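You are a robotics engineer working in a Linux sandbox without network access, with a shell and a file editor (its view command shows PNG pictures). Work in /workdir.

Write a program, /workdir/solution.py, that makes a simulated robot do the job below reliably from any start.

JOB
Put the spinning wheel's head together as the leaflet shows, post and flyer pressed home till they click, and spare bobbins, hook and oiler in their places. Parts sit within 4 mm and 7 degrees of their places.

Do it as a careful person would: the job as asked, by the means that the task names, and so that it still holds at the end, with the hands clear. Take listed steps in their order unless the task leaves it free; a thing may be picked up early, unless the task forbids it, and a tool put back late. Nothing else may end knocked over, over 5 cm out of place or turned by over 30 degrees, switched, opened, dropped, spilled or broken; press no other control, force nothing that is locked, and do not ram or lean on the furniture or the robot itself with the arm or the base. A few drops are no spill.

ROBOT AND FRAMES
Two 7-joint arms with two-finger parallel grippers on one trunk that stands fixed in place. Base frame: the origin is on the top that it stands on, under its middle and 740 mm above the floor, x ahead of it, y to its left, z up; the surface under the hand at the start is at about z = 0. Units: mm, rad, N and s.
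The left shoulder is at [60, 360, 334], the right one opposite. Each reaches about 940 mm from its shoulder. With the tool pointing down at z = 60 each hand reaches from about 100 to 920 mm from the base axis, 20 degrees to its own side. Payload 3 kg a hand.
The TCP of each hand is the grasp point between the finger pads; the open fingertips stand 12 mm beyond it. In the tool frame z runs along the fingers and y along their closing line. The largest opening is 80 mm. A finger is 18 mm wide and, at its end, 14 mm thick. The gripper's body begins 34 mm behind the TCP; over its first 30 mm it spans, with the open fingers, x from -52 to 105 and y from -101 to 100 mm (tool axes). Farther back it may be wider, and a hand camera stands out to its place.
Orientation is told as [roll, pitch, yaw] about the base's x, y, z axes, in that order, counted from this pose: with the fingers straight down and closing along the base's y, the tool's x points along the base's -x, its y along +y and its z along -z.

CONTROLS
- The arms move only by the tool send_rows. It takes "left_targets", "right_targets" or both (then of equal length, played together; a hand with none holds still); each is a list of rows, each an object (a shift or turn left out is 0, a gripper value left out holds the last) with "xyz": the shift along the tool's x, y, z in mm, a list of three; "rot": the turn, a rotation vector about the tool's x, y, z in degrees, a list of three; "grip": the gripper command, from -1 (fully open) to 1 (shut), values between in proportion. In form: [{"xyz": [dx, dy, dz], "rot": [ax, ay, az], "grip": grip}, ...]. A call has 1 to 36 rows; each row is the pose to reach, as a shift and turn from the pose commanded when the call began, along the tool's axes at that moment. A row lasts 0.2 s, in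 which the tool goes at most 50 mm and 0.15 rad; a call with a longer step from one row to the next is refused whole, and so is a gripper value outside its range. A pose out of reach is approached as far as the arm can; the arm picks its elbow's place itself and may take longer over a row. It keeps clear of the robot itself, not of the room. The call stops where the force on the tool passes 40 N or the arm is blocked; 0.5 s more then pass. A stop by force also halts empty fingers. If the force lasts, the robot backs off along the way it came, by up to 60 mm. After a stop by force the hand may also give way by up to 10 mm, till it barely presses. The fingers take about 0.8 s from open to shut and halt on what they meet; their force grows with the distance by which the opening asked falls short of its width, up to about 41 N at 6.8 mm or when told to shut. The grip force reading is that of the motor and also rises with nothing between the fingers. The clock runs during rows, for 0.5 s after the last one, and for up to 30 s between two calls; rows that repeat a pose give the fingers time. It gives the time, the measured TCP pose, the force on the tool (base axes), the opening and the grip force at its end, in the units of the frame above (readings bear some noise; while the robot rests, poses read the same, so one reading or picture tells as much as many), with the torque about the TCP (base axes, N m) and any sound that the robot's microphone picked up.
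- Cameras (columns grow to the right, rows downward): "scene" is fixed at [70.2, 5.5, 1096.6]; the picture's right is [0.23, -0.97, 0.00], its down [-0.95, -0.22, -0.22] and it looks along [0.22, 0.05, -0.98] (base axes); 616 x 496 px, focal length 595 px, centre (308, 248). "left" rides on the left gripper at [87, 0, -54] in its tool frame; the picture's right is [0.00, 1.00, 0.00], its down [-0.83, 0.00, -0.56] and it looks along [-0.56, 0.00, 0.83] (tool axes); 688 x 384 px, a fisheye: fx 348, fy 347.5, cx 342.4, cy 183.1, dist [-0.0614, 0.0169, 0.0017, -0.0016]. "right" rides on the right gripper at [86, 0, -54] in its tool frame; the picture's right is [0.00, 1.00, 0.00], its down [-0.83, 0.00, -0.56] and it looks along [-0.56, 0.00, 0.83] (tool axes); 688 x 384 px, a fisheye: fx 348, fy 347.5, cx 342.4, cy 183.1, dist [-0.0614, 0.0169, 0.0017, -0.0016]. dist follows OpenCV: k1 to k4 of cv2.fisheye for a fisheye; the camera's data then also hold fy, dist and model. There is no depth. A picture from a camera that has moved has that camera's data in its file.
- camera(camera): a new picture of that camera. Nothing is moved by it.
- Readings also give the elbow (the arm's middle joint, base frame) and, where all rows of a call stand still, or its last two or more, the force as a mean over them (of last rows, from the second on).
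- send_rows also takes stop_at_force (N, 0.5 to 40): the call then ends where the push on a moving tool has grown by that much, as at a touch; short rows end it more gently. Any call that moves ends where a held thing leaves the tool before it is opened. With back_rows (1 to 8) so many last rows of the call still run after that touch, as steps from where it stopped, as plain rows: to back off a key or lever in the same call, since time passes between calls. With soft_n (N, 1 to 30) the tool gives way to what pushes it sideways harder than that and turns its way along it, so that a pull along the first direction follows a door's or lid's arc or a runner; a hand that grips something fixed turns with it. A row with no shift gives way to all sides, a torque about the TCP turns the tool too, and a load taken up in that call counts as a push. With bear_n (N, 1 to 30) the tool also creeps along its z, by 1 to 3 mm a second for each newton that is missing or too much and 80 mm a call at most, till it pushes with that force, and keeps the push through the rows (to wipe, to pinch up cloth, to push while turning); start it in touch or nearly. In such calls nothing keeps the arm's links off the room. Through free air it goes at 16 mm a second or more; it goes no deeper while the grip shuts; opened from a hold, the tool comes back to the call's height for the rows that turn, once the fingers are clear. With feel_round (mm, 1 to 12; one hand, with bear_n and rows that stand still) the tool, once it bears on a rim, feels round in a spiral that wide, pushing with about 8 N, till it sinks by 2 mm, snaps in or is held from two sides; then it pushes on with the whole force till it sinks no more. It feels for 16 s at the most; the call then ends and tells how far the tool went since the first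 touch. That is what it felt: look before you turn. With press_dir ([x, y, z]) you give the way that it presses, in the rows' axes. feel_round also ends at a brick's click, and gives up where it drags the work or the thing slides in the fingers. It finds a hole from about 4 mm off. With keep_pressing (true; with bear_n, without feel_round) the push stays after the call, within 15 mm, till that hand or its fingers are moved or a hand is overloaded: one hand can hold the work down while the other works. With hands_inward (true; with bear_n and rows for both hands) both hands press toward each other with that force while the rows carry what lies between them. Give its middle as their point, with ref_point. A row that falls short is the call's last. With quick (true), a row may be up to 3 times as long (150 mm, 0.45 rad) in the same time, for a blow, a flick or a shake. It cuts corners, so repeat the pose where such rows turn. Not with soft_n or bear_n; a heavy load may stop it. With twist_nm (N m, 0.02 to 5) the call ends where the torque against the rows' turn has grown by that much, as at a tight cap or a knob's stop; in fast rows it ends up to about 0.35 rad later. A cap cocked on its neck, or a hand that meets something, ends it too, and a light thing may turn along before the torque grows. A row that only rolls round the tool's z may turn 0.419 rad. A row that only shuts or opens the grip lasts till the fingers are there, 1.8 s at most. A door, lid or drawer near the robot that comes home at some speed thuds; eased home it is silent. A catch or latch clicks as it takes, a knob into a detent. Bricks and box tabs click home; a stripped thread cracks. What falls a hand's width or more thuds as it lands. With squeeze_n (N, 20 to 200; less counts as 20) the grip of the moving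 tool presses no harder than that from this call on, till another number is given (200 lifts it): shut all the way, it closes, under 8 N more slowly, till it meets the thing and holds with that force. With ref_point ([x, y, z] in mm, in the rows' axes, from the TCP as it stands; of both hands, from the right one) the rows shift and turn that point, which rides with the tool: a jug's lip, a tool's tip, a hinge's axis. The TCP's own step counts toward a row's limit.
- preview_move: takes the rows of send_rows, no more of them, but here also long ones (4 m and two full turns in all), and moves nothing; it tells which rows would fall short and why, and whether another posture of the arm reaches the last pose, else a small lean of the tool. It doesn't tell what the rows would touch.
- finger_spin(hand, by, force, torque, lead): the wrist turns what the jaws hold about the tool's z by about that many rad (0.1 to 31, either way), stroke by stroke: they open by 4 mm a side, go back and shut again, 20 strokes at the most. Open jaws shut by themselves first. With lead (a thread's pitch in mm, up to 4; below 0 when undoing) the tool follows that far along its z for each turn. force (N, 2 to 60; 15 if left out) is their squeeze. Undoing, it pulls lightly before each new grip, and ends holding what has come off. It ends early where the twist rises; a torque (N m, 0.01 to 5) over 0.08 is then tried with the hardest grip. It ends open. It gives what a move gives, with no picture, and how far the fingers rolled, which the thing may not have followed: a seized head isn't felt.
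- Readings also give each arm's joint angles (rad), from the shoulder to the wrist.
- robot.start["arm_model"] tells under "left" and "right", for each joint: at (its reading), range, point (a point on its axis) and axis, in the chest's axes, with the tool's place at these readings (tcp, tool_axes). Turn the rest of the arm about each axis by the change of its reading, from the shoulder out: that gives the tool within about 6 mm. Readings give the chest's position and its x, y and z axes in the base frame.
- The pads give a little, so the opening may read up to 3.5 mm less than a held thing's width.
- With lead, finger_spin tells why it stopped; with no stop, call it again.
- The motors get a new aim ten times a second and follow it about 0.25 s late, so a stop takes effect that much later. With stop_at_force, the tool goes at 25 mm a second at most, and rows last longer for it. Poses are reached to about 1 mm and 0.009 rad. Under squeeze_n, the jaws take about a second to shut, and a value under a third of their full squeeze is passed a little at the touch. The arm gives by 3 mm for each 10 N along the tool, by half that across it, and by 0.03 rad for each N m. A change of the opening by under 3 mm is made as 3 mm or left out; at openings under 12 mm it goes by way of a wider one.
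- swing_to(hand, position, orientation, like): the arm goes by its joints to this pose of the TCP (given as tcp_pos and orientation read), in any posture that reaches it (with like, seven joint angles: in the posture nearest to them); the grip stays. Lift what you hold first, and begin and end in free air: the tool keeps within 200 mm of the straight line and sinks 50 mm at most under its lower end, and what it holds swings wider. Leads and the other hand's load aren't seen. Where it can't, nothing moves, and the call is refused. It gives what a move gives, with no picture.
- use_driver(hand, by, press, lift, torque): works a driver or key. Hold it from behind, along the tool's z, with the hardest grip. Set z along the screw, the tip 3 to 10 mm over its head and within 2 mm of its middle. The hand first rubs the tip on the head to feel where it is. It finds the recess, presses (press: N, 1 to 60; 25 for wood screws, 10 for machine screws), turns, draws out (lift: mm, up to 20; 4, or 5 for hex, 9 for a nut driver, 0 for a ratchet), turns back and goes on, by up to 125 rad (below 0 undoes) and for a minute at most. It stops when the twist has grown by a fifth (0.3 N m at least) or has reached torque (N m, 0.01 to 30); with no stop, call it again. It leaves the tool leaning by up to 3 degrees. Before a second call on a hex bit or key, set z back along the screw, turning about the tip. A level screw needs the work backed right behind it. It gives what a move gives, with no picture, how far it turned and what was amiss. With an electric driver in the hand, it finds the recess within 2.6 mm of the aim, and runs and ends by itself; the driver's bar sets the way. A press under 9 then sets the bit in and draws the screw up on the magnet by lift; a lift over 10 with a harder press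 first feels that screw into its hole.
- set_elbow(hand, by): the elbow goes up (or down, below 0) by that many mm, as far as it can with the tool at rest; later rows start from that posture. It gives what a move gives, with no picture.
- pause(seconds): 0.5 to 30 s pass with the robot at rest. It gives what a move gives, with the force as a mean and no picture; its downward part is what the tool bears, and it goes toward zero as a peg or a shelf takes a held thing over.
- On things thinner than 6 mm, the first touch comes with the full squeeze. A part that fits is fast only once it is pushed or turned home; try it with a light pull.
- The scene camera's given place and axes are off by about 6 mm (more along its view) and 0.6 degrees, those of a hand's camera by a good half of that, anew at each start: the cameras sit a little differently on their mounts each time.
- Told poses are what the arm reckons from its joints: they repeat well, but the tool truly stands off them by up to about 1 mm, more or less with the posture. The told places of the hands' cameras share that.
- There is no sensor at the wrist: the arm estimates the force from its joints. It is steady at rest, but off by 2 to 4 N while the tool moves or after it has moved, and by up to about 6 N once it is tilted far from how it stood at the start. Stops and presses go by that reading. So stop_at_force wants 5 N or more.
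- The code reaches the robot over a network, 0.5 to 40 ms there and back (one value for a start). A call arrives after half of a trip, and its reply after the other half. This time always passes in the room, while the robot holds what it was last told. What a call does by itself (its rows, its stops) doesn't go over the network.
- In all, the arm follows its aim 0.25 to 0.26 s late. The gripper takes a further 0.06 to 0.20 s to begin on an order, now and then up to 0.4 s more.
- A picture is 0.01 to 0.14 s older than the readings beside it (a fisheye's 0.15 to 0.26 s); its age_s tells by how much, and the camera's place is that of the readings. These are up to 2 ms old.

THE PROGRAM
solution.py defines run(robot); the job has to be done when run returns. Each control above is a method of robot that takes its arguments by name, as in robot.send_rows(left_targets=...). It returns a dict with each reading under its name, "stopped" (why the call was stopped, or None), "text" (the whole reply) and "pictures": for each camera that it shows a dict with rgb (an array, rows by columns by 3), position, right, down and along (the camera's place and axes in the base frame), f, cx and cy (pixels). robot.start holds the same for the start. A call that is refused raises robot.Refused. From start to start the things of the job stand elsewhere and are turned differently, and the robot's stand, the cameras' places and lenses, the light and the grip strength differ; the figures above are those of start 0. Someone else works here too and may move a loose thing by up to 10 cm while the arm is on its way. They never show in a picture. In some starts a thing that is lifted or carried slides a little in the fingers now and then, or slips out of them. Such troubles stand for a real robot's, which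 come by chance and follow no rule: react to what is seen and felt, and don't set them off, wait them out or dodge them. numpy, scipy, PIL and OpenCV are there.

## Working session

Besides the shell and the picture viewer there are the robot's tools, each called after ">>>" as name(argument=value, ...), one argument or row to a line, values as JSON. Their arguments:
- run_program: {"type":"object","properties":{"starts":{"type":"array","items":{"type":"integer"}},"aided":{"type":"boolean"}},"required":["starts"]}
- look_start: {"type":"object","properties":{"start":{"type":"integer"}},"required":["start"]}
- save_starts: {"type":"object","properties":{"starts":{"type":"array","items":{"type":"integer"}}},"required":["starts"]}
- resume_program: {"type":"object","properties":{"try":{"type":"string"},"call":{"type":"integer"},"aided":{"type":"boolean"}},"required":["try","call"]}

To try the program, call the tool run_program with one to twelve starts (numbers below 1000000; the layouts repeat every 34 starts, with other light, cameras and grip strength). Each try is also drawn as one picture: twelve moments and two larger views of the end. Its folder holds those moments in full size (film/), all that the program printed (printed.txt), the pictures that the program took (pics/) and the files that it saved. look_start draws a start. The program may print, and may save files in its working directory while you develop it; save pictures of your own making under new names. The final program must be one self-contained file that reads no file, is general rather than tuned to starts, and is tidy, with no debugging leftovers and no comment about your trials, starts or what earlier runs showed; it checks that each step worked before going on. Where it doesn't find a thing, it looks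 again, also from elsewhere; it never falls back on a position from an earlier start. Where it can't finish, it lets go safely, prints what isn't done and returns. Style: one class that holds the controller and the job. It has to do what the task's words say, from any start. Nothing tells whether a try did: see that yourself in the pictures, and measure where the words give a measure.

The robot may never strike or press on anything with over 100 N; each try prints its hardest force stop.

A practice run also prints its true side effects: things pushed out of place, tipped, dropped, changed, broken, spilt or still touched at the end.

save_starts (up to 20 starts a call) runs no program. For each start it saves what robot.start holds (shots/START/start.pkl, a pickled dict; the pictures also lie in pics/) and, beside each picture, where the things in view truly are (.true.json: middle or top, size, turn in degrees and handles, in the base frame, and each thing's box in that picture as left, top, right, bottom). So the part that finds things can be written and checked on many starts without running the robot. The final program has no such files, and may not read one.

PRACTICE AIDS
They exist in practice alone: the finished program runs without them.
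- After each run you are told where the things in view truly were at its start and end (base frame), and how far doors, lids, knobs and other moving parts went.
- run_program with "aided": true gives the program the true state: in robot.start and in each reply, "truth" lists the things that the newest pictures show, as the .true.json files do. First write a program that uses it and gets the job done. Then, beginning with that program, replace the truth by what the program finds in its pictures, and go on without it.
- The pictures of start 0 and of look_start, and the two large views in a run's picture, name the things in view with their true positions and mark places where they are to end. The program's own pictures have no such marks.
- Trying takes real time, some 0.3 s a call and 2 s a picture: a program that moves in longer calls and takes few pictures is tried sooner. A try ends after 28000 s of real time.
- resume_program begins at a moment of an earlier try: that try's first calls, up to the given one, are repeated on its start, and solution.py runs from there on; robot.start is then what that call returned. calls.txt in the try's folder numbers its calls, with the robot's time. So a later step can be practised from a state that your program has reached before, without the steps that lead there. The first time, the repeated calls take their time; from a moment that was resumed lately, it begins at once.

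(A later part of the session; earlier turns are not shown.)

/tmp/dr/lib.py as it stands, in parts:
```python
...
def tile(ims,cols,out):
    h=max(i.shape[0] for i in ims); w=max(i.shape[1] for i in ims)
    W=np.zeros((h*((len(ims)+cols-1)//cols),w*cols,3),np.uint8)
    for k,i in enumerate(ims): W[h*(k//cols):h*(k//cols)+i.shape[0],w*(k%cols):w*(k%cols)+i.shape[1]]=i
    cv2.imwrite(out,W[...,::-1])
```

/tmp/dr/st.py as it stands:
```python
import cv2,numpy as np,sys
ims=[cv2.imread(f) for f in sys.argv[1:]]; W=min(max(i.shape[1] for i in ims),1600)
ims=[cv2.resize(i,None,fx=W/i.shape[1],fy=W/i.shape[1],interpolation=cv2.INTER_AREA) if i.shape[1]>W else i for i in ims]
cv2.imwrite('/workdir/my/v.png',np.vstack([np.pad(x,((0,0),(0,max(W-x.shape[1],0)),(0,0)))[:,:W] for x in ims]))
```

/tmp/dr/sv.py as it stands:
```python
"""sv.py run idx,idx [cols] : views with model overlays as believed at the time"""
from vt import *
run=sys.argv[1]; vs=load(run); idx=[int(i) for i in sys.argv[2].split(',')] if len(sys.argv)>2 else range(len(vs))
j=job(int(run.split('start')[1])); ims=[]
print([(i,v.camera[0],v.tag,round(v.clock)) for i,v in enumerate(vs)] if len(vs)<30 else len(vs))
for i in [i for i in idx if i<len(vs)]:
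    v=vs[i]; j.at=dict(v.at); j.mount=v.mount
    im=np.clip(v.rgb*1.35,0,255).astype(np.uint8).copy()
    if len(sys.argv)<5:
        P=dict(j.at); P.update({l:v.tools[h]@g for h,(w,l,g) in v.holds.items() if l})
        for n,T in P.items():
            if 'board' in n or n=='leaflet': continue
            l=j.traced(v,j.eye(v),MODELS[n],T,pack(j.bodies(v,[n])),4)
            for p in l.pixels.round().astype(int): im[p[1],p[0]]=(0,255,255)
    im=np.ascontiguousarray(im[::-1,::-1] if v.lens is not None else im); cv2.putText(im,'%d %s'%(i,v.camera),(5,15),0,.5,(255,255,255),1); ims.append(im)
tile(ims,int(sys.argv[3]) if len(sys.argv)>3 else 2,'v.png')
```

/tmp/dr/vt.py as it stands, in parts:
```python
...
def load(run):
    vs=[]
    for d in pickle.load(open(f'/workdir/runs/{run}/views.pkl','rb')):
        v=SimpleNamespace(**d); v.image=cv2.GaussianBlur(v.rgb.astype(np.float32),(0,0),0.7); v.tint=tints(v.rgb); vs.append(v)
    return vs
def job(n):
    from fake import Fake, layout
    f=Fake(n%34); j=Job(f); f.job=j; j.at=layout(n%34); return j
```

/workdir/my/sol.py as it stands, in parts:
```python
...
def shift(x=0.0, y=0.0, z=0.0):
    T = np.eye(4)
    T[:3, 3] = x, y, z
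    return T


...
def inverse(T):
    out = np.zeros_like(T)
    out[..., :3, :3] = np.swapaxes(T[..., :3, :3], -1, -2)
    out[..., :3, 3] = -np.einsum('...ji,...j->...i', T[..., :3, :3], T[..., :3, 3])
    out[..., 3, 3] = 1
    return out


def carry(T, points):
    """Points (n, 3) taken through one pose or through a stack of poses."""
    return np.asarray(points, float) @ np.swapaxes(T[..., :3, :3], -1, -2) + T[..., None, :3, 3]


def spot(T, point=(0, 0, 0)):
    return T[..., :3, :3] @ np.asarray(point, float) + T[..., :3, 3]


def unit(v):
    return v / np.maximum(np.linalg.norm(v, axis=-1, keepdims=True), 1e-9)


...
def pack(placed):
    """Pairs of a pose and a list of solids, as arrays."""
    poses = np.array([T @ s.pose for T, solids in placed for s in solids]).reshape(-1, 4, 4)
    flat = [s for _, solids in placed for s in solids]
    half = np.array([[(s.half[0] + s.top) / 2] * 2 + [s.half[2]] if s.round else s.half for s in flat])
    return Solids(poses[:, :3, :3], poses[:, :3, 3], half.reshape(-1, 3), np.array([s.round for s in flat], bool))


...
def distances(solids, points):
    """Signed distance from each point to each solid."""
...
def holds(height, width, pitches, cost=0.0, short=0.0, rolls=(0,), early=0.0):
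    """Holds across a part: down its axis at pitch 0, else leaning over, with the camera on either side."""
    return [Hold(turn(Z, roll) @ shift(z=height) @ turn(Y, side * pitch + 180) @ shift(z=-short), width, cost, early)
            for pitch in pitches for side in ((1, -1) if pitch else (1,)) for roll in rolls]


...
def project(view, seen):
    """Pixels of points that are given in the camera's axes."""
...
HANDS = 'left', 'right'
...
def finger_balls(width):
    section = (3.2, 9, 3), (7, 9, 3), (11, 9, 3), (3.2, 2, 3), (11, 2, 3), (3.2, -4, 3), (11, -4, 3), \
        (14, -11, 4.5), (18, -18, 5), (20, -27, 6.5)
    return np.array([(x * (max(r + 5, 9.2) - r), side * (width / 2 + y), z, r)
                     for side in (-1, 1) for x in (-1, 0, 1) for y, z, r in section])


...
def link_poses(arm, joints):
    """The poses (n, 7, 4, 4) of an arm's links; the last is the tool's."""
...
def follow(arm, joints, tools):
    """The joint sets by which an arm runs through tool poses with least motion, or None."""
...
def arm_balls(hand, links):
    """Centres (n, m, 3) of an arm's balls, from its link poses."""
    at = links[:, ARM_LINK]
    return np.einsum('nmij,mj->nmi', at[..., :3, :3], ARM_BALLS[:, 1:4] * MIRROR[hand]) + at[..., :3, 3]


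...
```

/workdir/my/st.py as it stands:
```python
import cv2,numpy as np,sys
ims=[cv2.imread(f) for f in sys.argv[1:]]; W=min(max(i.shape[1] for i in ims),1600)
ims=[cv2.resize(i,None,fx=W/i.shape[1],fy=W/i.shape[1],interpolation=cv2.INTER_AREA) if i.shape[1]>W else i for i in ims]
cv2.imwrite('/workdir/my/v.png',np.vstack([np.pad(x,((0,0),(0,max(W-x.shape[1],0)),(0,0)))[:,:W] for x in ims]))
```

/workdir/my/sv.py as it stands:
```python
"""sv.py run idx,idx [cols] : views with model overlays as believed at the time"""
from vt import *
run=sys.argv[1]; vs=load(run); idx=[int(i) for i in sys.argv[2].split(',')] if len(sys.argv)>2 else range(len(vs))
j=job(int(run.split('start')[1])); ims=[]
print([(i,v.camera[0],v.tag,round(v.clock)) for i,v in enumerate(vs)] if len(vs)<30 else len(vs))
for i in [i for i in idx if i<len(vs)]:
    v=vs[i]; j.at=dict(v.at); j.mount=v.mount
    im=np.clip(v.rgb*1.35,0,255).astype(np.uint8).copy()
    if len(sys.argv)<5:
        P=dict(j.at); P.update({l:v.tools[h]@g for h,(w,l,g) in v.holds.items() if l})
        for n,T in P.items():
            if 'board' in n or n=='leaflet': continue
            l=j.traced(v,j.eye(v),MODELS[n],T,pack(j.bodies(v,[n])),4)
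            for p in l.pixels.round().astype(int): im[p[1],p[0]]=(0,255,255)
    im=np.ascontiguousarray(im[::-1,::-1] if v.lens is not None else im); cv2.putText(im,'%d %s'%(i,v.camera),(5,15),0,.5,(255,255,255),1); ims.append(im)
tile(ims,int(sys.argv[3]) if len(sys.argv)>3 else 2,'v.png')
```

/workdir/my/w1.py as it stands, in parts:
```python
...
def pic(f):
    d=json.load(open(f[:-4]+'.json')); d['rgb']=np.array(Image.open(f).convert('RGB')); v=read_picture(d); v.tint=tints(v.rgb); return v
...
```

View /workdir/my/v.png

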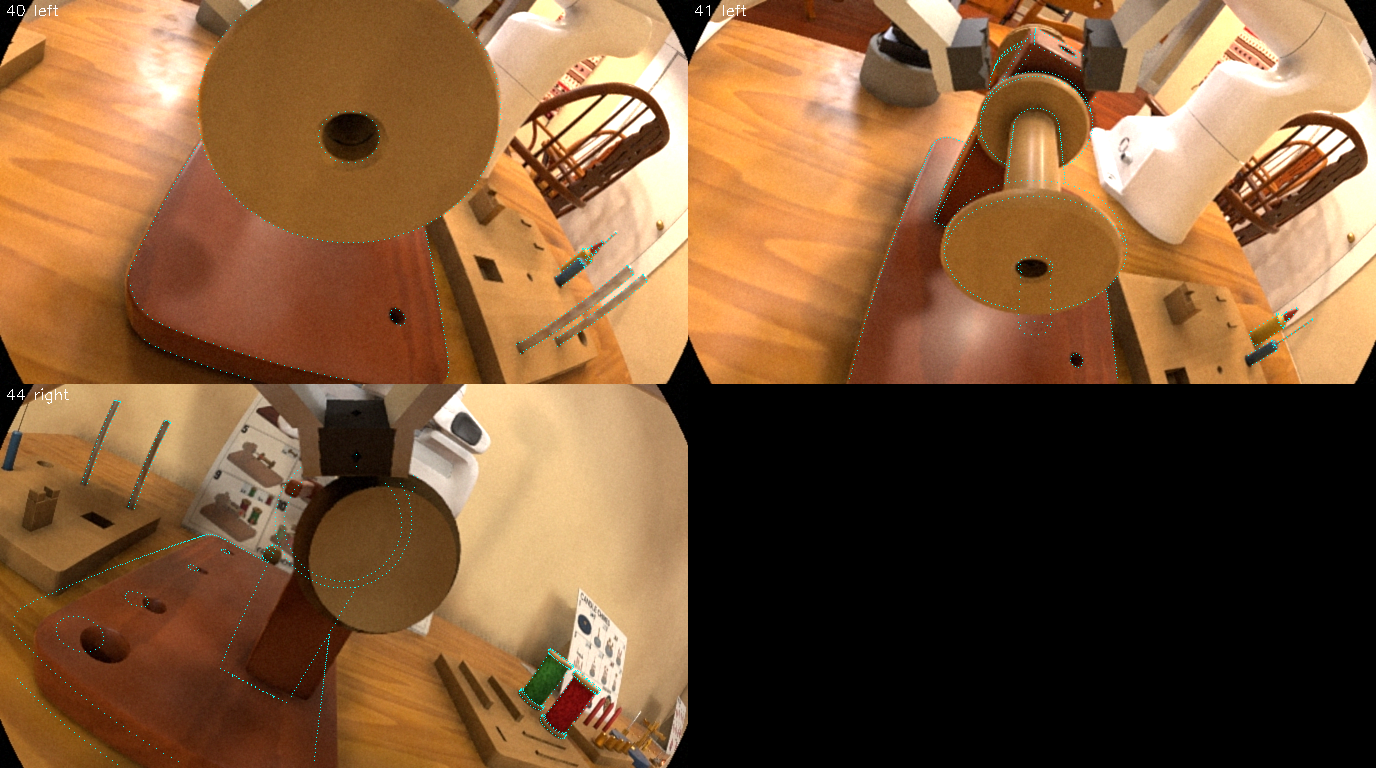

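```bash
cd /workdir/my; grep -n "spindle board" ../runs/028_start121/log.txt | cut -c1-220 | head; python3 - <<'E'
from w1 import *
v=pic('../runs/028_start121/pics/184_left.png'); T=v.told@inverse(CAMERA_MOUNT); j=job(121); a=j.arms['left']
j.at.pop('spindle'); hb=np.vstack([HAND_BALLS,finger_balls(0)])
q=np.array([-0.019, 0.407, -0.665, 2.702, 0.812, 1.712, -2.185])
for dz in (20,10,0,-5):
    P=shift(0,20,dz)@T; p=carry(P,hb[:,:3]); q=follow(a,q,[P])[0]; c=arm_balls('left',link_poses(a,q))[0]
    for n in ('spindle board','base','hook','inner pin','outer pin'):
        S=pack([(j.at[n],MODELS[n].solids)]); d=distances(S,p)-hb[:,3:4]; i=np.unravel_index(d.argmin(),d.shape); e=distances(S,c)-ARM_BALLS[:,4:5]; k=np.unravel_index(e.argmin(),e.shape)
        if min(d.min(),e.min())<25: print(dz,n,'hand %.1f'%d.min(),hb[i[0]],i[1],'arm %.1f'%e.min(),ARM_BALLS[k[0]],k[1])
E
grep -v -E "refit|  fit |in_place|SEE_TO| PUT|took|let go" ../runs/028_start105/log.txt | cut -c1-230 | sed -n '/knob.*hold/,/TAKE inner/p'
```

```text
2:   35 #18 v7  find spindle board 8 0.37  (361.9 550.8 0.0) err(1.9 0.8 0.0) tilt 0 dyaw 0.3 0.15 0.15 6s
5:   35 #18 v7  fit spindle board (-1.9 -0.7 -0.0 0.0 0.0 -0.0) sup 0.79 n 2940 err(-0.0 0.1 0.0) tilt 0 dyaw 0.3
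13:  103 #37 v13  fit spindle board (0.1 -0.2 -0.0 0.0 0.0 -0.1) sup 0.81 n 5803 err(0.0 -0.0 0.0) tilt 0 dyaw 0.2
51:  311 #110 v23   refit spindle board True (0.9 -0.3 0.0) sup 0.70 n 3699* (0.9 -0.4 0.0) sup 0.70 n 3699 err(0.9 -0.4 0.2) tilt 0 dyaw 0.2
114:  565 #231 v47    refit spindle board True (-0.2 0.6 0.0) sup 0.19 n 1731 (-2.4 10.1 -2.0) sup 0.81 n 1710* err(0.5 0.7 0.3) tilt 0 dyaw 0.2
134:  669 #266 v52   refit spindle board True (-0.2 0.1 -0.1) sup 0.84 n 1396* (-0.3 0.1 -0.1) sup 0.84 n 1396 err(0.2 0.8 -0.0) tilt 0 dyaw 0.2
20 spindle board hand 19.7 [  0.  80. -88.  27.] 1 arm 31.3 [   6.   40.  -40. -128.   24.] 1
10 spindle board hand 13.5 [  0.  80. -88.  27.] 1 arm 22.4 [   6.   40.  -40. -128.   24.] 1
0 spindle board hand 8.9 [  0.  80. -88.  27.] 1 arm 14.1 [   6.   40.  -40. -128.   24.] 1
0 base hand 24.5 [ 15.  97. -40.   6.] 0 arm 107.0 [   6.   40.  -40. -128.   24.] 0
-5 spindle board hand 6.9 [ 15.  96. -70.   7.] 0 arm 10.3 [   6.   40.  -40. -128.   24.] 1
-5 base hand 23.6 [-15.  97. -40.   6.] 0 arm 105.4 [   6.   40.  -40. -128.   24.] 0
  555 #222 v46   TAKE knob left hold 2 False (0.0 0.0 16.0) (0.3 0.0 -1.0) 22 0.0
  582 #235 v48    LOCATE base
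  594 #240 v49     find base 1 0.32  (334.3 -12.6 -0.1) err(1.3 1.4 -0.1) tilt 0 dyaw 0.5 0.28 0.12 3s
  602 #242 v50     find base 1 0.30  (334.6 -13.1 -0.1) err(1.6 0.9 -0.1) tilt 0 dyaw 0.7 0.26 2s
  612 #244 v51     find base 2 0.34  (334.7 -12.7 -0.1) err(1.7 1.3 -0.1) tilt 0 dyaw 0.6 0.29 3s
  612 #244 v51    aim knob None  grip (0.0 0.0 0.0 0.0 0.0 0.0) sup 0.42 n 2412 base 4 (1.1 0.4 -0.0) sup 0.43 n 5702 err(1.0 0.7 0.0) tilt 19 err(1.7 1.3 -0.1) tilt 0 dyaw 0.6
  612 #244 v51   >>> Setback with the knob: the base had moved.
  654 #248 v51    OBSERVE
  662 #252 v53    aim knob None W grip (4.1 0.4 -2.4 -0.4 -26.9 0.1) sup 0.44 n 492 base 6 (-1.4 -2.8 -0.1) sup 0.54 n 466 err(-2.4 -0.1 1.6) tilt 1 err(0.3 -1.5 -0.2) tilt 0 dyaw 0.7
  662 #252 v53   >>> Setback with the knob: the knob has shifted in the fingers.
  662 #252 v53   LAY_ASIDE left
  662 #252 v53    DETOUR knob
  662 #252 v53    SET_DOWN left (500.0 320.0 18.0)
  706 #258 v53        ! stopped in row 9 (left hand): the force on the tool changed by as much as was asked; the commanded pose now lies on the row's line, as far along as th  F (0.7 1.8 3.5) (-0.1 0.7 -1.3)
  709 #261 v54     LOCATE knob
  712 #263 v55      find knob 1 0.40  (535.5 258.8 9.7) err(-0.7 0.3 -0.9) tilt 90 0.26 0.26 0.22 3s
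  719 #265 v56      find knob 1 0.47  (535.7 257.5 9.7) err(-0.5 -1.0 -0.9) tilt 90 0.40 0.32 0.30 0s
  719 #265 v56   >>> Setback with the knob: the knob had moved.
  719 #265 v56   TAKE knob left hold 11 False (4.0 0.0 13.0) (-1.0 0.0 -0.0) 22 0.0
  738 #274 v57    OBSERVE
  743 #278 v59    aim knob None W grip (1.0 0.5 1.3 -0.0 -10.6 -0.1) sup 0.59 n 490 base 0 (-0.3 0.7 0.6) sup 0.69 n 233 err(-1.3 -1.1 0.4) tilt 12 err(0.1 -0.8 0.4) tilt 0 dyaw 0.7
  743 #278 v59   >>> Setback with the knob: the knob has shifted in the fingers.
  743 #278 v59   LAY_ASIDE left
  743 #278 v59    DETOUR knob
  743 #278 v59    DETOUR knob
  743 #278 v59    DETOUR knob
  743 #278 v59    SET_DOWN left (198.4 -188.6 16.7)
  791 #288 v60   TAKE knob left hold 10 False (-3.9 0.0 14.0) (1.0 0.0 -0.3) 22 0.0
  813 #298 v61    OBSERVE
  824 #304 v63    aim knob None W grip (-1.2 0.5 1.3 -0.0 12.6 -0.4) sup 0.63 n 631 base 0 (-0.2 -0.4 -0.4) sup 0.67 n 462 err(-1.2 -1.6 1.1) tilt 12 err(-0.4 -1.5 -0.0) tilt 0 dyaw 0.5
  824 #304 v63   >>> Setback with the knob: the knob has shifted in the fingers.
  824 #304 v63   LAY_ASIDE left
  824 #304 v63    DETOUR knob
  824 #304 v63    DETOUR knob
  824 #304 v63    DETOUR knob
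  824 #304 v63    SET_DOWN left (132.6 -155.4 16.7)
  824 #305 v63     REFUSED right [1.084, -0.49, 0.143, 2.738, -0.443, 0.646, 1.033] [1.179, -1.668, 0.219, 2.94, -0.067, 0.829, 1.321] [0.48, 0.559, 0.346, 1.819, 0.155, 2.065, -2.84] [ 43.  86. 101. 120. 152. 185. 220.] [40. 40. 
  856 #307 v63       refused half
  858 #308 v63       refused half
  858 #309 v63   >>> Setback with the knob: it found no way there; nothing moved.
  862 #311 v63    OBSERVE
  867 #314 v65    aim knob True W grip (0.2 0.0 -0.1 -0.0 0.1 -0.0) sup 0.58 n 642 base 0 (0.0 -0.4 0.3) sup 0.64 n 424 err(-0.1 -1.6 0.3) tilt 1 err(-0.1 -1.7 0.3) tilt 0 dyaw 0.6
  878 #316 v65    enter 1 True F (1.5 0.5 1.3)
  879 #317 v65       ! stopped in row 4 (left hand): the force on the tool changed by as much as was asked; the commanded pose now lies on the row's line, as far along as th  F (1.3 -0.4 1.1) (0.2 -1.6 -0.8)
  896 #325 v67   TAKE inner pin left hold 3 False (0.0 0.0 48.0) (-0.5 0.0 -0.9) 8 0.0
```

```bash
cd /workdir/my; python3 - <<'E'
from vt import *
ims=[]
for run,idx in (('028_start115',(24,32,70)),('028_start105',(53,59,63)),('028_start157',(27,))):
  vs=load(run)
  for i in idx:
    for k in (i,i-1):
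      v=vs[k]; h=[x for x in HANDS if x!=v.camera][0]
      if v.camera=='scene' or not v.holds[h][1]: continue
      im=np.clip(v.rgb*1.3,0,255).astype(np.uint8).copy(); eye=v.told@v.mount[v.camera]; T=v.tools[h]
      for (a,b),col in zip(((1,1),(1,-1),(-1,1),(-1,-1)),((255,0,0),(0,255,0),(0,0,255),(255,255,0))):
        for p in ((60*a,40*b,-122),(40*a,60*b,-122)):
          s=spot(inverse(eye)@T,p)
          if s[2]>20:
            c=project(v,s); r=np.linalg.norm(project(v,s+20*unit(np.cross(s,Z)))-c); cv2.circle(im,tuple(c.round().astype(int).tolist()),int(r),col,1)
      im=np.ascontiguousarray(im[::-1,::-1]); cv2.putText(im,'%s arm'%h,(5,15),0,.5,(255,255,255),1); ims.append(im)
tile(ims[:6],2,'v.png')
E
```

```text
(no output)
```

View /workdir/my/v.png

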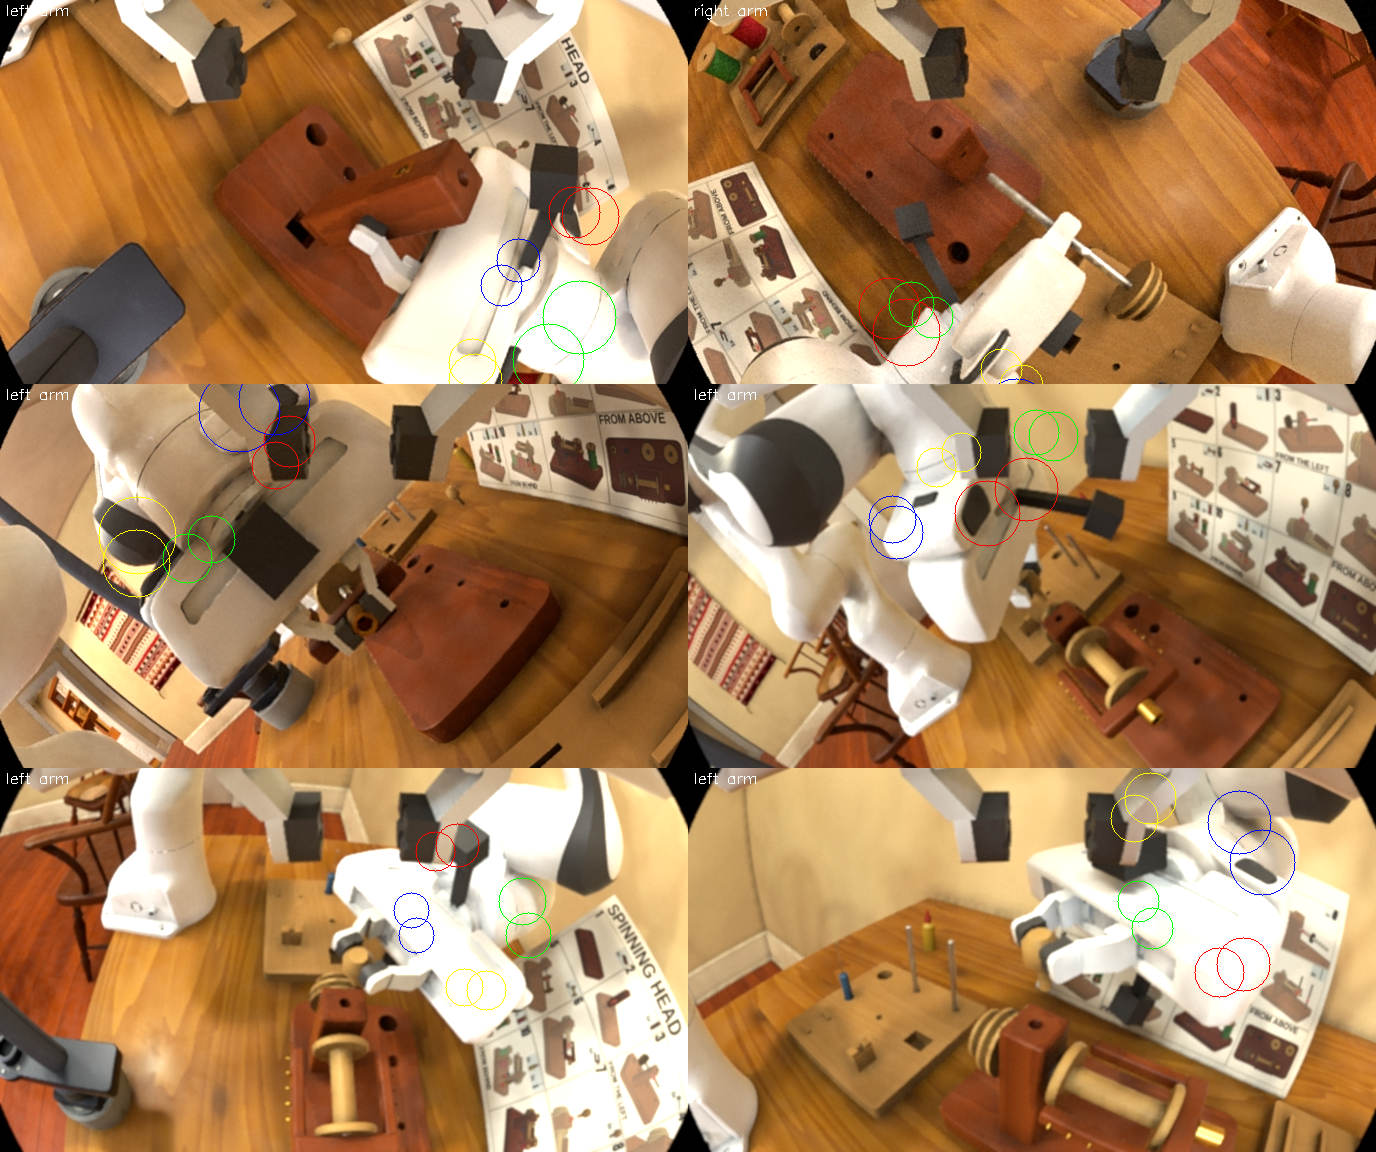

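```bash
cd /workdir/my; python3 - <<'E'
from vt import *
ims=[]
for run,idx in (('028_start115',(32,70)),('028_start105',(53,63)),('028_start118',range(15,40)),('028_start116',range(15,40))):
  vs=load(run)
  for i in idx:
    for k in (i,i-1) if len(idx)<5 else (i,):
      v=vs[k]; h=[x for x in HANDS if x!=v.camera][0]
      if v.camera=='scene' or not v.holds[h][1] or v.holds[v.camera][0]<5: continue
      im=np.clip(v.rgb*1.0,0,255).astype(np.uint8).copy(); eye=v.told@v.mount[v.camera]; T=v.tools[h]
      for p,R,col in (((0,66,-126),27,(255,0,0)),((0,-66,-126),27,(0,255,0)),((0,0,-135),47,(0,0,255))):
          s=spot(inverse(eye)@T,p)
          if s[2]>20:
            u=unit(np.cross(s,Z)); w=unit(np.cross(s,u)); a=np.linspace(0,6.3,40)[:,None]
            cv2.polylines(im,[project(v,s+R*(np.cos(a)*u+np.sin(a)*w)).round().astype(np.int32)],True,col)
      im=np.ascontiguousarray(im[::-1,::-1]); cv2.putText(im,'%s arm'%h,(5,15),0,.5,(255,255,255),1); ims.append(im)
tile(ims[:8],2,'v.png')
E
```

```text
(no output)
```

View /workdir/my/v.png

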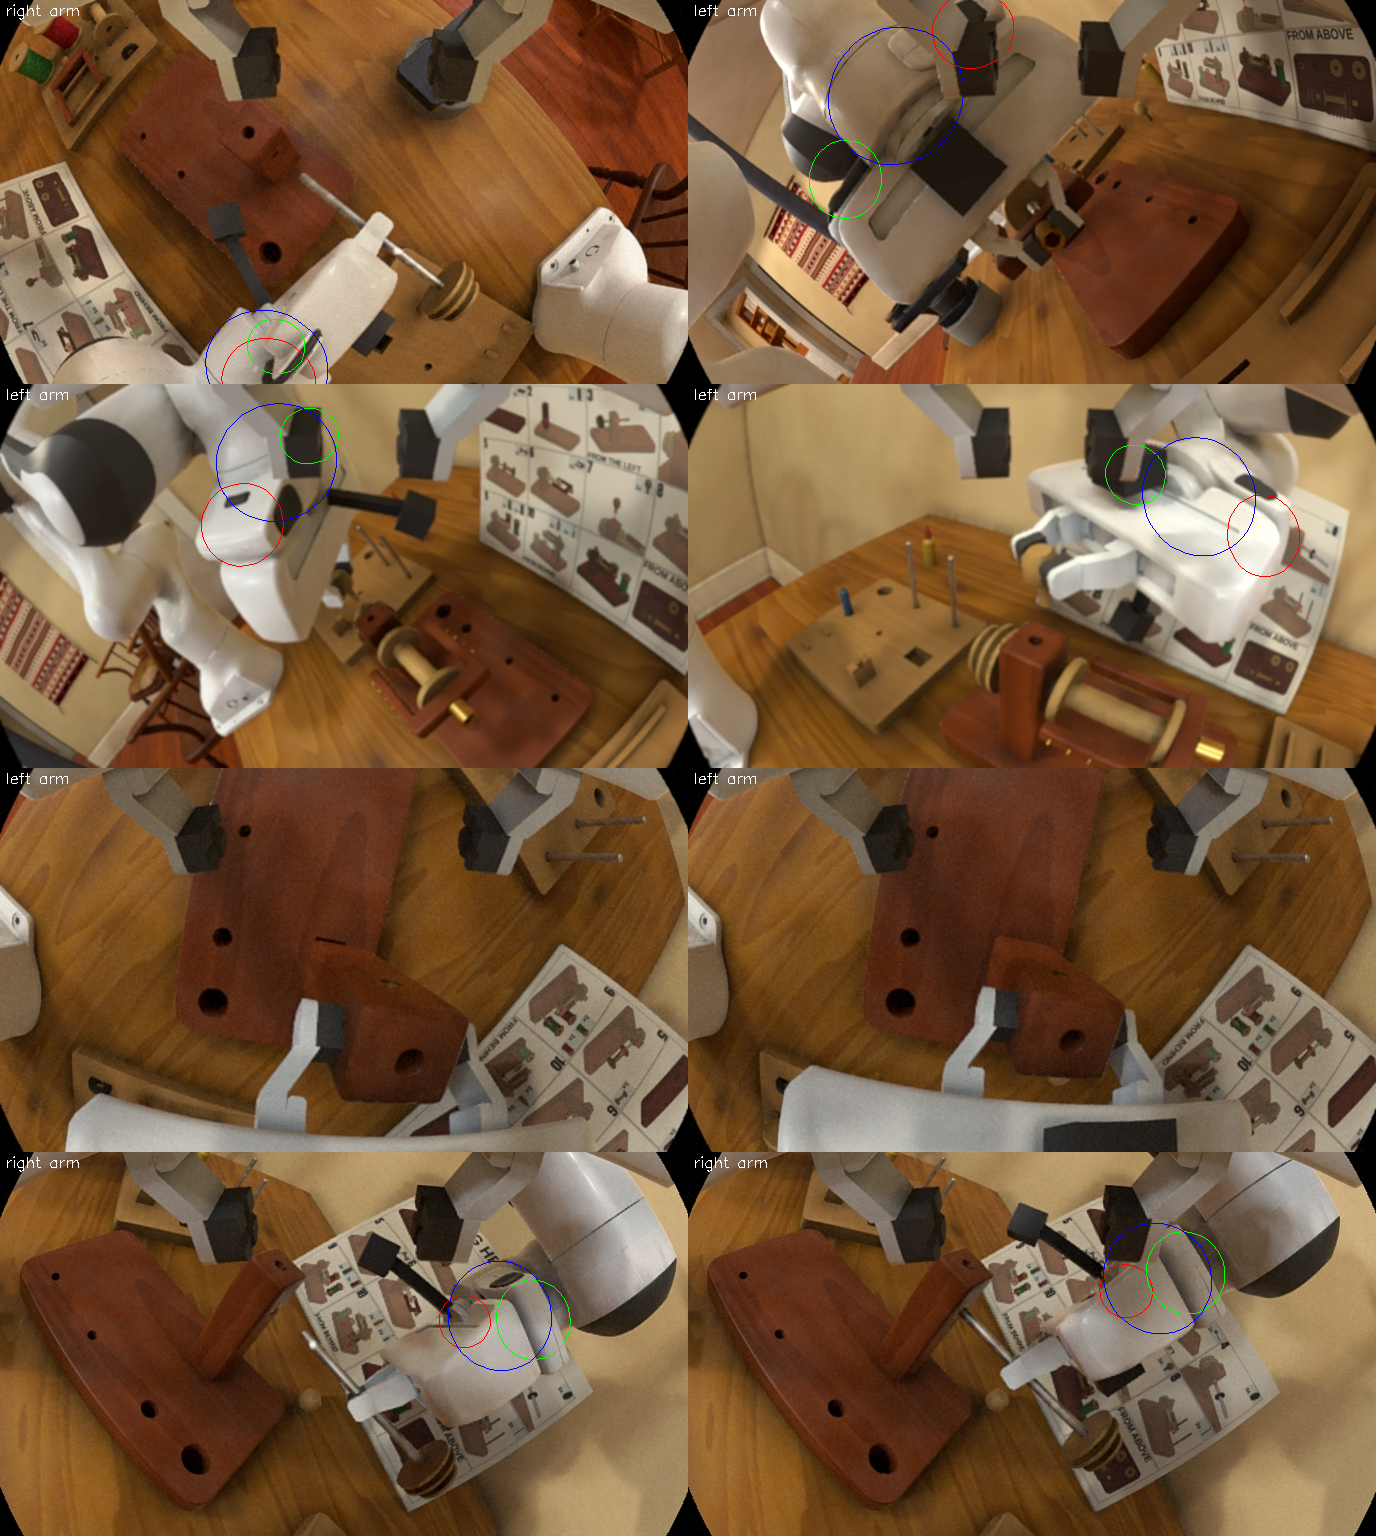

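```bash
cd /workdir/my; grep -n -B1 -A3 "582 #235" ../runs/028_start105/log.txt | cut -c1-230 | head; python3 sv.py 028_start105 47,48 2; cp v.png v1.png; python3 sv.py 028_start115 46,52,63,66 2; python3 st.py v1.png v.png; python3 - <<'E'
from vt import *
vs=load('028_start115')
for i in range(45,68):
    t=[t for t in vs[i].truth if t['name']=='wooden flyer']
    print(i,vs[i].camera,t and (t[0]['centre'],t[0]['yaw'],t[0]['tilt']),{h:round(w[0],1) for h,w in vs[i].holds.items()})
import json
for n in (19,33):
  for c in ('scene','left','right'): print([ (t['centre'],t['tilt'],t.get('size')) for t in json.load(open(f'../shots/{n}/pics/000_{c}.true.json'))['things'] if 'knob' in t['name'] or 'flyer' in t['name']])
E
```

```text
118-  578 #232 v47   PUT left
119:  582 #235 v48    refit base False (-0.2 -0.6 -0.0) sup 0.30 n 2577 (1.9 -1.1 1.8) sup 0.37 n 2493 err(0.3 0.7 -0.1) tilt 0 dyaw 0.3
120:  582 #235 v48    LOCATE base
121-  594 #240 v49     find base 1 0.32  (334.3 -12.6 -0.1) err(1.3 1.4 -0.1) tilt 0 dyaw 0.5 0.28 0.12 3s
122-  602 #242 v50     find base 1 0.30  (334.6 -13.1 -0.1) err(1.6 0.9 -0.1) tilt 0 dyaw 0.7 0.26 2s
123-  612 #244 v51     find base 2 0.34  (334.7 -12.7 -0.1) err(1.7 1.3 -0.1) tilt 0 dyaw 0.6 0.29 3s
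94
100
45 right ([354.0, -387.0, 38.0], 88.0, 90) {'left': 0.0, 'right': 15.4}
46 left ([354.0, -387.0, 38.0], 88.0, 90) {'left': 24.0, 'right': 15.4}
47 left ([355.0, -387.0, 38.0], 88.0, 90) {'left': 24.7, 'right': 15.4}
48 left ([357.0, -388.0, 38.0], 88.0, 90) {'left': 24.6, 'right': 15.4}
49 left ([357.0, -388.0, 38.0], 88.0, 90) {'left': 24.6, 'right': 15.4}
50 right ([357.0, -388.0, 38.0], 88.0, 90) {'left': 24.6, 'right': 15.4}
51 left ([357.0, -388.0, 38.0], 88.0, 90) {'left': 24.6, 'right': 15.4}
52 left ([357.0, -388.0, 38.0], 88.0, 90) {'left': 24.6, 'right': 15.4}
53 left ([357.0, -388.0, 38.0], 88.0, 90) {'left': 24.6, 'right': 15.4}
54 right ([360.0, -388.0, 38.0], 89.0, 90) {'left': 24.6, 'right': 15.4}
55 right ([360.0, -388.0, 38.0], 89.0, 90) {'left': 24.6, 'right': 15.4}
56 right ([360.0, -388.0, 38.0], 89.0, 90) {'left': 24.6, 'right': 24.4}
57 right ([361.0, -389.0, 38.0], 89.0, 90) {'left': 24.6, 'right': 24.7}
58 left ([361.0, -389.0, 38.0], 89.0, 90) {'left': 24.6, 'right': 24.7}
59 left ([361.0, -389.0, 38.0], 89.0, 90) {'left': 24.6, 'right': 24.7}
60 left ([361.0, -389.0, 38.0], 89.0, 90) {'left': 24.6, 'right': 24.7}
61 right ([363.0, -390.0, 40.0], 90.0, 102) {'left': 24.6, 'right': 24.7}
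62 right ([363.0, -390.0, 40.0], 90.0, 102) {'left': 24.6, 'right': 24.7}
63 right ([363.0, -390.0, 40.0], 90.0, 102) {'left': 24.6, 'right': 24.7}
64 right ([362.0, -391.0, 40.0], 90.0, 102) {'left': 24.6, 'right': 24.6}
65 right ([362.0, -391.0, 40.0], 90.0, 102) {'left': 24.6, 'right': 24.6}
66 right ([362.0, -391.0, 40.0], 90.0, 102) {'left': 24.6, 'right': 24.6}
67 right ([479.0, 304.0, 8.0], 92.0, 88) {'left': 24.6, 'right': 24.3}
[([459.0, 407.0, 20.0], 0, [22.0, 22.0, 40.0]), ([267.0, -30.0, 38.0], 90, [18.0, 95.0, 120.0])]
[([459.0, 407.0, 20.0], 0, [22.0, 22.0, 40.0]), ([267.0, -30.0, 38.0], 90, [18.0, 95.0, 120.0])]
[([459.0, 407.0, 20.0], 0, [22.0, 22.0, 40.0]), ([267.0, -30.0, 38.0], 90, [18.0, 95.0, 120.0])]
[([443.0, 124.0, 11.0], 90, [22.0, 22.0, 40.0]), ([378.0, -195.0, 38.0], 90, [18.0, 95.0, 120.0])]
[([443.0, 124.0, 11.0], 90, [22.0, 22.0, 40.0]), ([378.0, -195.0, 38.0], 90, [18.0, 95.0, 120.0])]
[([443.0, 124.0, 11.0], 90, [22.0, 22.0, 40.0]), ([378.0, -195.0, 38.0], 90, [18.0, 95.0, 120.0])]
```

View /workdir/my/v.png

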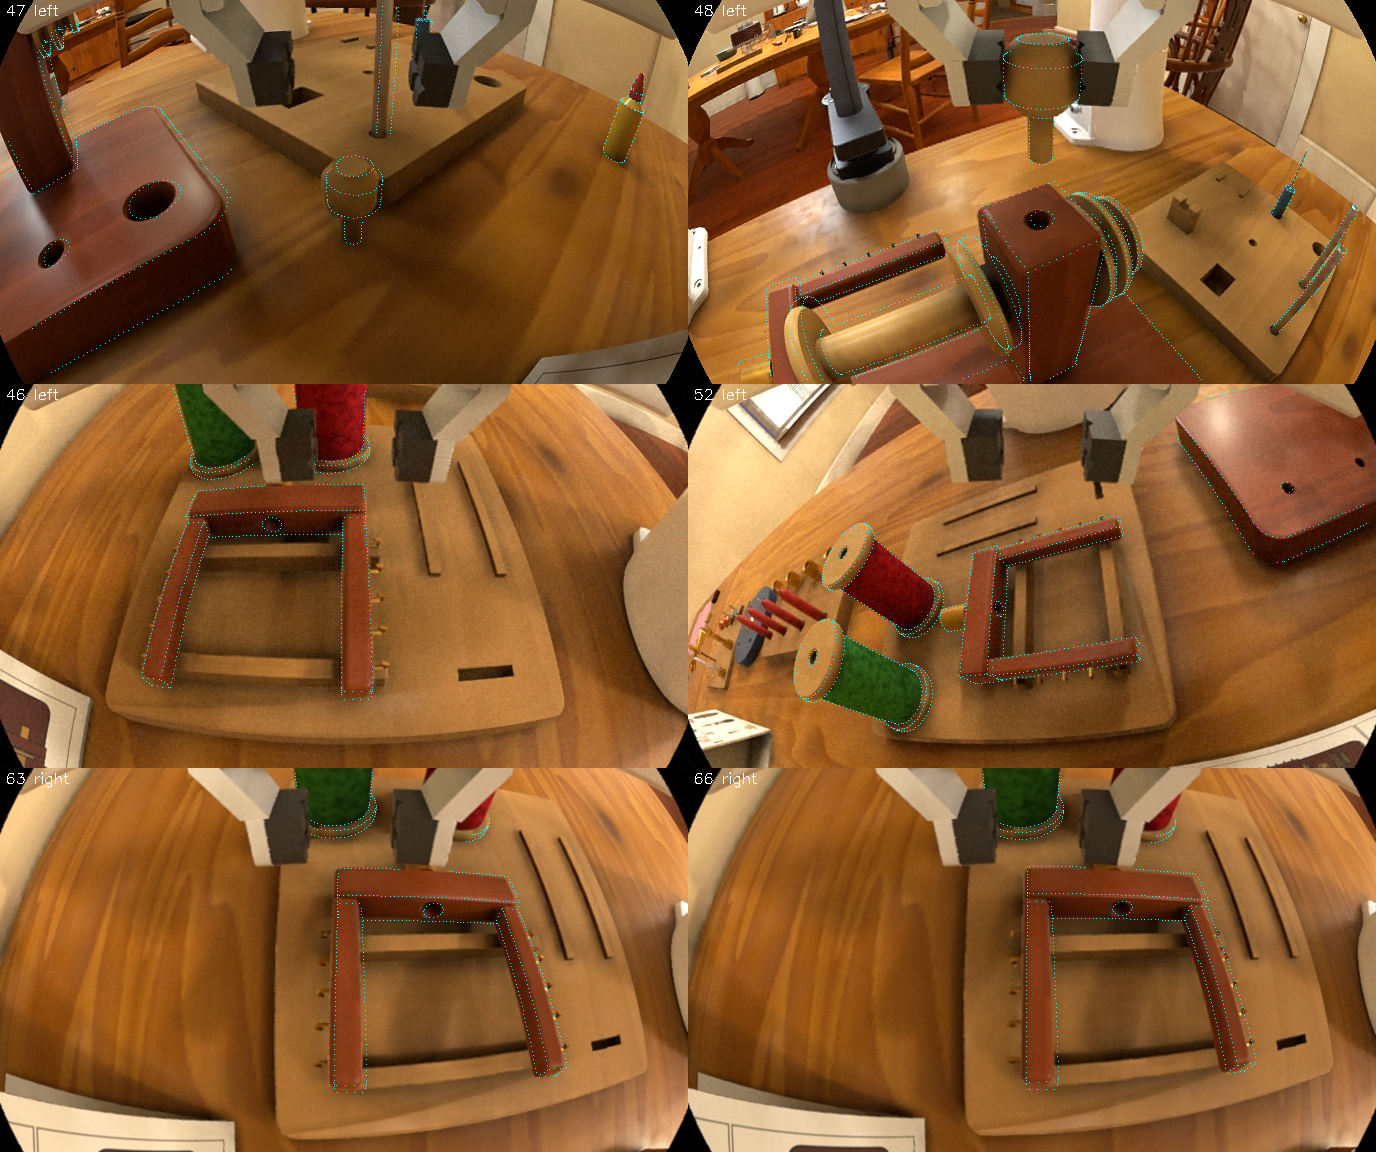

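```bash
cd /workdir/my; grep -v -E "refit|  fit |in_place|SEE_TO| PUT|took|let go" ../runs/028_start120/log.txt | cut -c1-200 | sed -n '/TAKE oiler/,$p' | head -20; cat g10.py; cat top.py | head -20; python3 - <<'E'
from vt import *
vs=load('028_start120'); v=vs[-3]; j=job(120); j.at=dict(v.at); j.on=dict(v.on); j.keep_out=v.keep_out
print(len(vs),j.at['oiler'].round(2)); print([(spot(s.pose).round(),s.half.round()) for s in v.keep_out])
for n in j.at: print(n,spot(j.at[n]).round())
E
```

```text
  986 #367 v79   TAKE oiler left hold 5 False (0.0 0.0 43.0) (-0.7 0.0 -0.7) 24 4
 1004 #376 v80      ! stopped in row 3 (left hand): the held thing left the tool; the commanded pose is now the measured one  F (-1.0 -3.1 2.9) (0.0 -0.7 -0.1)
 1004 #376 v80   >>> Setback with the oiler: the oiler slipped out of the fingers.
 1004 #376 v80   LOCATE oiler
 1008 #378 v81    find oiler 1  3s
 1015 #380 v82    find oiler 2  4s
 1025 #382 v83    find oiler 3  4s
 1046 #389 v86       ! stopped (left hand): the held thing left the tool; the commanded pose is now the measured one thud F (-1.3 24.8 2.5) (1.4 2.4 1.8)
 1057 #396 v90    find oiler 10  9s
 1098 #411 v98    find oiler 18 0.13  (449.7 400.7 12.0) err(21.0 -20.7 -0.0) tilt 90 0.12 15s
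 1121 #414 v99    find oiler 1 0.47  (449.1 400.4 12.0) err(20.2 -21.2 0.0) tilt 90 0.47 0.35 0.12 1s
 1121 #414 v99   MAKE_WAY oiler
 1121 #414 v99    DETOUR oiler
 1121 #414 v99    DETOUR oiler
 1121 #414 v99    DETOUR oiler
 1121 #414 v99    DETOUR oiler
 1121 #414 v99    DETOUR oiler
 1121 #414 v99   >>> Setback with the oiler: no hand can take the oiler.
 1121 #414 v99   LAY_ASIDE left
 1121 #414 v99   LAY_ASIDE right
import dry; from dry import *
dry.V=False
n,name=sys.argv[1].split(':'); name=[p for p in PARTS if p.startswith(name)][0]; j=Dry(int(n)); j.skip_to(name)
print(spot(j.at[name]),j.at[name][:3,2]); S=j.obstacles()
for k,h in enumerate(PARTS[name].holds):
    paths,c=j.pick_paths(name,h,j.at[name][None]); b=j.tool_balls(opening(h))
    for p,ci in zip(paths,c):
        g=clearance(S,carry(p,b[:,:3]),b[:,3]).min()
        if np.isfinite(ci) and g>-3:
            out=[]
            for a in j.arms.values():
                q,room=postures(a,p[3:4]); ok=room[0]>.05
                if ok.any():
                    L=link_poses(a,q[0][ok]); g0=j.arm_gaps(a,L,S); g1=j.arm_gaps(a,L,S,RESTING); out.append('%s %d room %.2f gap %.0f %.0f'%(a.hand,ok.sum(),room.max(),g0.max(),g1.max()))
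            hand=np.vstack([HAND_BALLS[::2], finger_balls(30)[::7]])
            print(k,h.askew is not None,p[3][:3,2],'hand %.1f trunk %.0f'%(g,clearance(TRUNK,carry(p,hand[:,:3]),hand[:,3],99).min()),out)
"""top.py n,n : plan view of layouts"""
from dry import *
from lib import tile
def plan(j,label):
    im=np.full((290,560,3),235,np.uint8); P=lambda p:np.c_[(900-p[:,1])*.33-10,(780-p[:,0])*.33].astype(np.int32)
    C={'robot':(120,120,120),'paper':(150,200,255),'other':(255,200,200),'mahogany':(140,50,30),'beech':(200,160,90),'steel':(0,0,0),'red':(255,0,0),'green':(0,160,0),'blue':(0,0,255),'yellow':(220,200,0),'black':(0,0,0),'brass':(200,160,0)}
    for n,T,ss in [('',np.eye(4),ROOM[2:]+j.keep_out)]+[(n,T,MODELS[n].solids) for n,T in sorted(j.at.items(),key=lambda x:x[0] in PARTS)]:
        for s in ss:
            ring=np.vstack([p for p,_ in perimeter(s.half,s.round,0,s.half[:2].max()/8)]); pts=carry(T@s.pose,np.vstack([ring+s.half[2]*Z,ring-s.half[2]*Z]))
            c=C.get(s.stuff,(0,0,0)); c=(225,205,160) if 'board' in n else (200,130,110) if n=='base' else c
            cv2.fillConvexPoly(im,cv2.convexHull(P(pts)),c)
    if 'base' in j.at:
        a=P(carry(j.at['base'],[(-110,-40,0),(110,-40,0),(-60,-40,0)])); cv2.arrowedLine(im,a[0],a[1],(0,0,0),1); cv2.circle(im,a[2],4,(0,0,0),-1)
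    cv2.putText(im,str(label),(5,20),0,.7,(0,0,0),2); return im
if __name__=='__main__':
    ims=[]
    for n in map(int,sys.argv[1].split(',')):
        j=Dry(n); j.skip_to('post'); ims.append(plan(j,n))
    tile(ims,3,'v.png')
102 [[ -0.     0.71   0.71 449.71]
 [  0.     0.71  -0.71 400.66]
 [ -1.    -0.    -0.    12.  ]
 [  0.     0.     0.     1.  ]]
[(array([570., 202., 127.]), array([ 15., 220., 150.])), (array([609., 201.,  35.]), array([ 80., 220.,  35.])), (array([624., 201.,  95.]), array([ 35., 220.,  95.])), (array([ 581., -665.,  127.]), array([ 15., 230., 150.])), (array([ 620., -665.,   35.]), array([ 80., 230.,  35.])), (array([ 635., -665.,   95.]), array([ 35., 230.,  95.])), (array([ 340., -900.,   52.]), array([135., 135.,  52.])), (array([ 315., -655.,   52.]), array([110., 100.,  52.])), (array([ 345., -425.,   52.]), array([110.,  70.,  52.])), (array([ 660., -960.,   52.]), array([75., 95., 52.]))]
base [297. 233.   0.]
spindle board [315. 534.  -0.]
hook [320. 609.   6.]
bobbin board [246. -86.  -0.]
post [243. 281.  30.]
spindle [239. 298. 126.]
washer [248. 261. 126.]
empty bobbin [259. 217. 126.]
flyer [271. 172. 126.]
knob [243. 281. 158.]
inner pin [347. 219.  65.]
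outer pin [366. 142.  65.]
red bobbin [347. 219.  73.]
green bobbin [366. 142.  73.]
oiler [450. 401.  12.]
```

```bash
cd /workdir/my; python3 sv.py 028_start120 80,81,82,85,86,99 2; python3 - <<'E'
from vt import *
vs=load('028_start120')
for i in range(79,100):
    t=[t for t in vs[i].truth if 'oiler' in t['name']]
    print(i,vs[i].camera,t and (t[0]['centre'],t[0]['yaw'],t[0]['tilt']),{h:round(w[0],1) for h,w in vs[i].holds.items()},spot(vs[i].tools['left']).round())
E
grep -h "held thing" ../runs/02[2-8]*/log.txt | cut -c1-150
```

```text
102
79 left ([434.0, 709.0, 40.0], 23.0, 0) {'left': 60.2, 'right': 24.0} [377. 133. 164.]
80 left ([434.0, 709.0, 40.0], 23.0, 0) {'left': 38.4, 'right': 24.0} [473. 697.  82.]
81 left ([420.0, 720.0, 198.0], 45.0, 33) {'left': 5.8, 'right': 24.0} [397. 724. 240.]
82 left ([479.0, 655.0, 238.0], -91.0, 30) {'left': 5.8, 'right': 24.0} [501. 657. 280.]
83 left ([402.0, 567.0, 257.0], 89.0, 46) {'left': 5.8, 'right': 24.0} [387. 537. 292.]
84 left ([286.0, 701.0, 329.0], -137.0, 7) {'left': 5.4, 'right': 24.0} [290. 700. 376.]
85 left ([366.0, 351.0, 376.0], -136.0, 8) {'left': 3.5, 'right': 24.0} [369. 349. 426.]
86 left ([373.0, 99.0, 326.0], 44.0, 7) {'left': 3.5, 'right': 24.0} [371.  99. 377.]
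87 right ([457.0, 393.0, 12.0], 45.0, 90) {'left': 0.0, 'right': 24.0} [428. 319. 373.]
88 right ([457.0, 393.0, 12.0], 45.0, 90) {'left': 0.0, 'right': 24.0} [428. 319. 373.]
89 right ([457.0, 393.0, 12.0], 45.0, 90) {'left': 0.0, 'right': 24.0} [428. 319. 373.]
90 scene ([457.0, 393.0, 12.0], 45.0, 90) {'left': 0.0, 'right': 24.0} [428. 319. 373.]
91 left ([457.0, 393.0, 12.0], 45.0, 90) {'left': 0.0, 'right': 24.0} [339. 820. 377.]
92 left ([457.0, 393.0, 12.0], 45.0, 90) {'left': 0.0, 'right': 24.0} [379. 470. 377.]
93 left ([457.0, 393.0, 12.0], 45.0, 90) {'left': 0.0, 'right': 24.0} [421. 220. 377.]
94 left ([457.0, 393.0, 12.0], 45.0, 90) {'left': 0.0, 'right': 24.0} [422. 639. 377.]
95 right ([457.0, 393.0, 12.0], 45.0, 90) {'left': 0.0, 'right': 24.0} [422. 640. 377.]
96 right ([457.0, 393.0, 12.0], 45.0, 90) {'left': 0.0, 'right': 24.0} [422. 640. 377.]
97 right ([457.0, 393.0, 12.0], 45.0, 90) {'left': 0.0, 'right': 24.0} [422. 639. 377.]
98 scene ([457.0, 393.0, 12.0], 45.0, 90) {'left': 0.0, 'right': 24.0} [422. 639. 377.]
99 right ([457.0, 393.0, 12.0], 45.0, 90) {'left': 0.0, 'right': 24.0} [422. 640. 377.]
  219 #61 v17       ! stopped (left hand): the held thing left the tool; the commanded pose is now the measured one  F (-0.3 1.3 2.6) (-0.2 0.1 -0.7)
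  252 #72 v20      ! stopped in row 3 (left hand): the held thing left the tool; the commanded pose is now the measured one  F (0.2 0.3 0.2) (-0.1 0.1
 1004 #376 v80      ! stopped in row 3 (left hand): the held thing left the tool; the commanded pose is now the measured one  F (-1.0 -3.1 2.9) (0.0 -
 1046 #389 v86       ! stopped (left hand): the held thing left the tool; the commanded pose is now the measured one thud F (-1.3 24.8 2.5) (1.4 2.4 1
  676 #270 v52      ! stopped in row 3 (left hand): the held thing left the tool; the commanded pose is now the measured one  F (0.7 -0.5 -1.1) (-0.3 
  219 #62 v18      ! stopped in row 3 (right hand): the held thing left the tool; the commanded pose is now the measured one  F (0.5 1.9 0.7) (-0.6 -2
```

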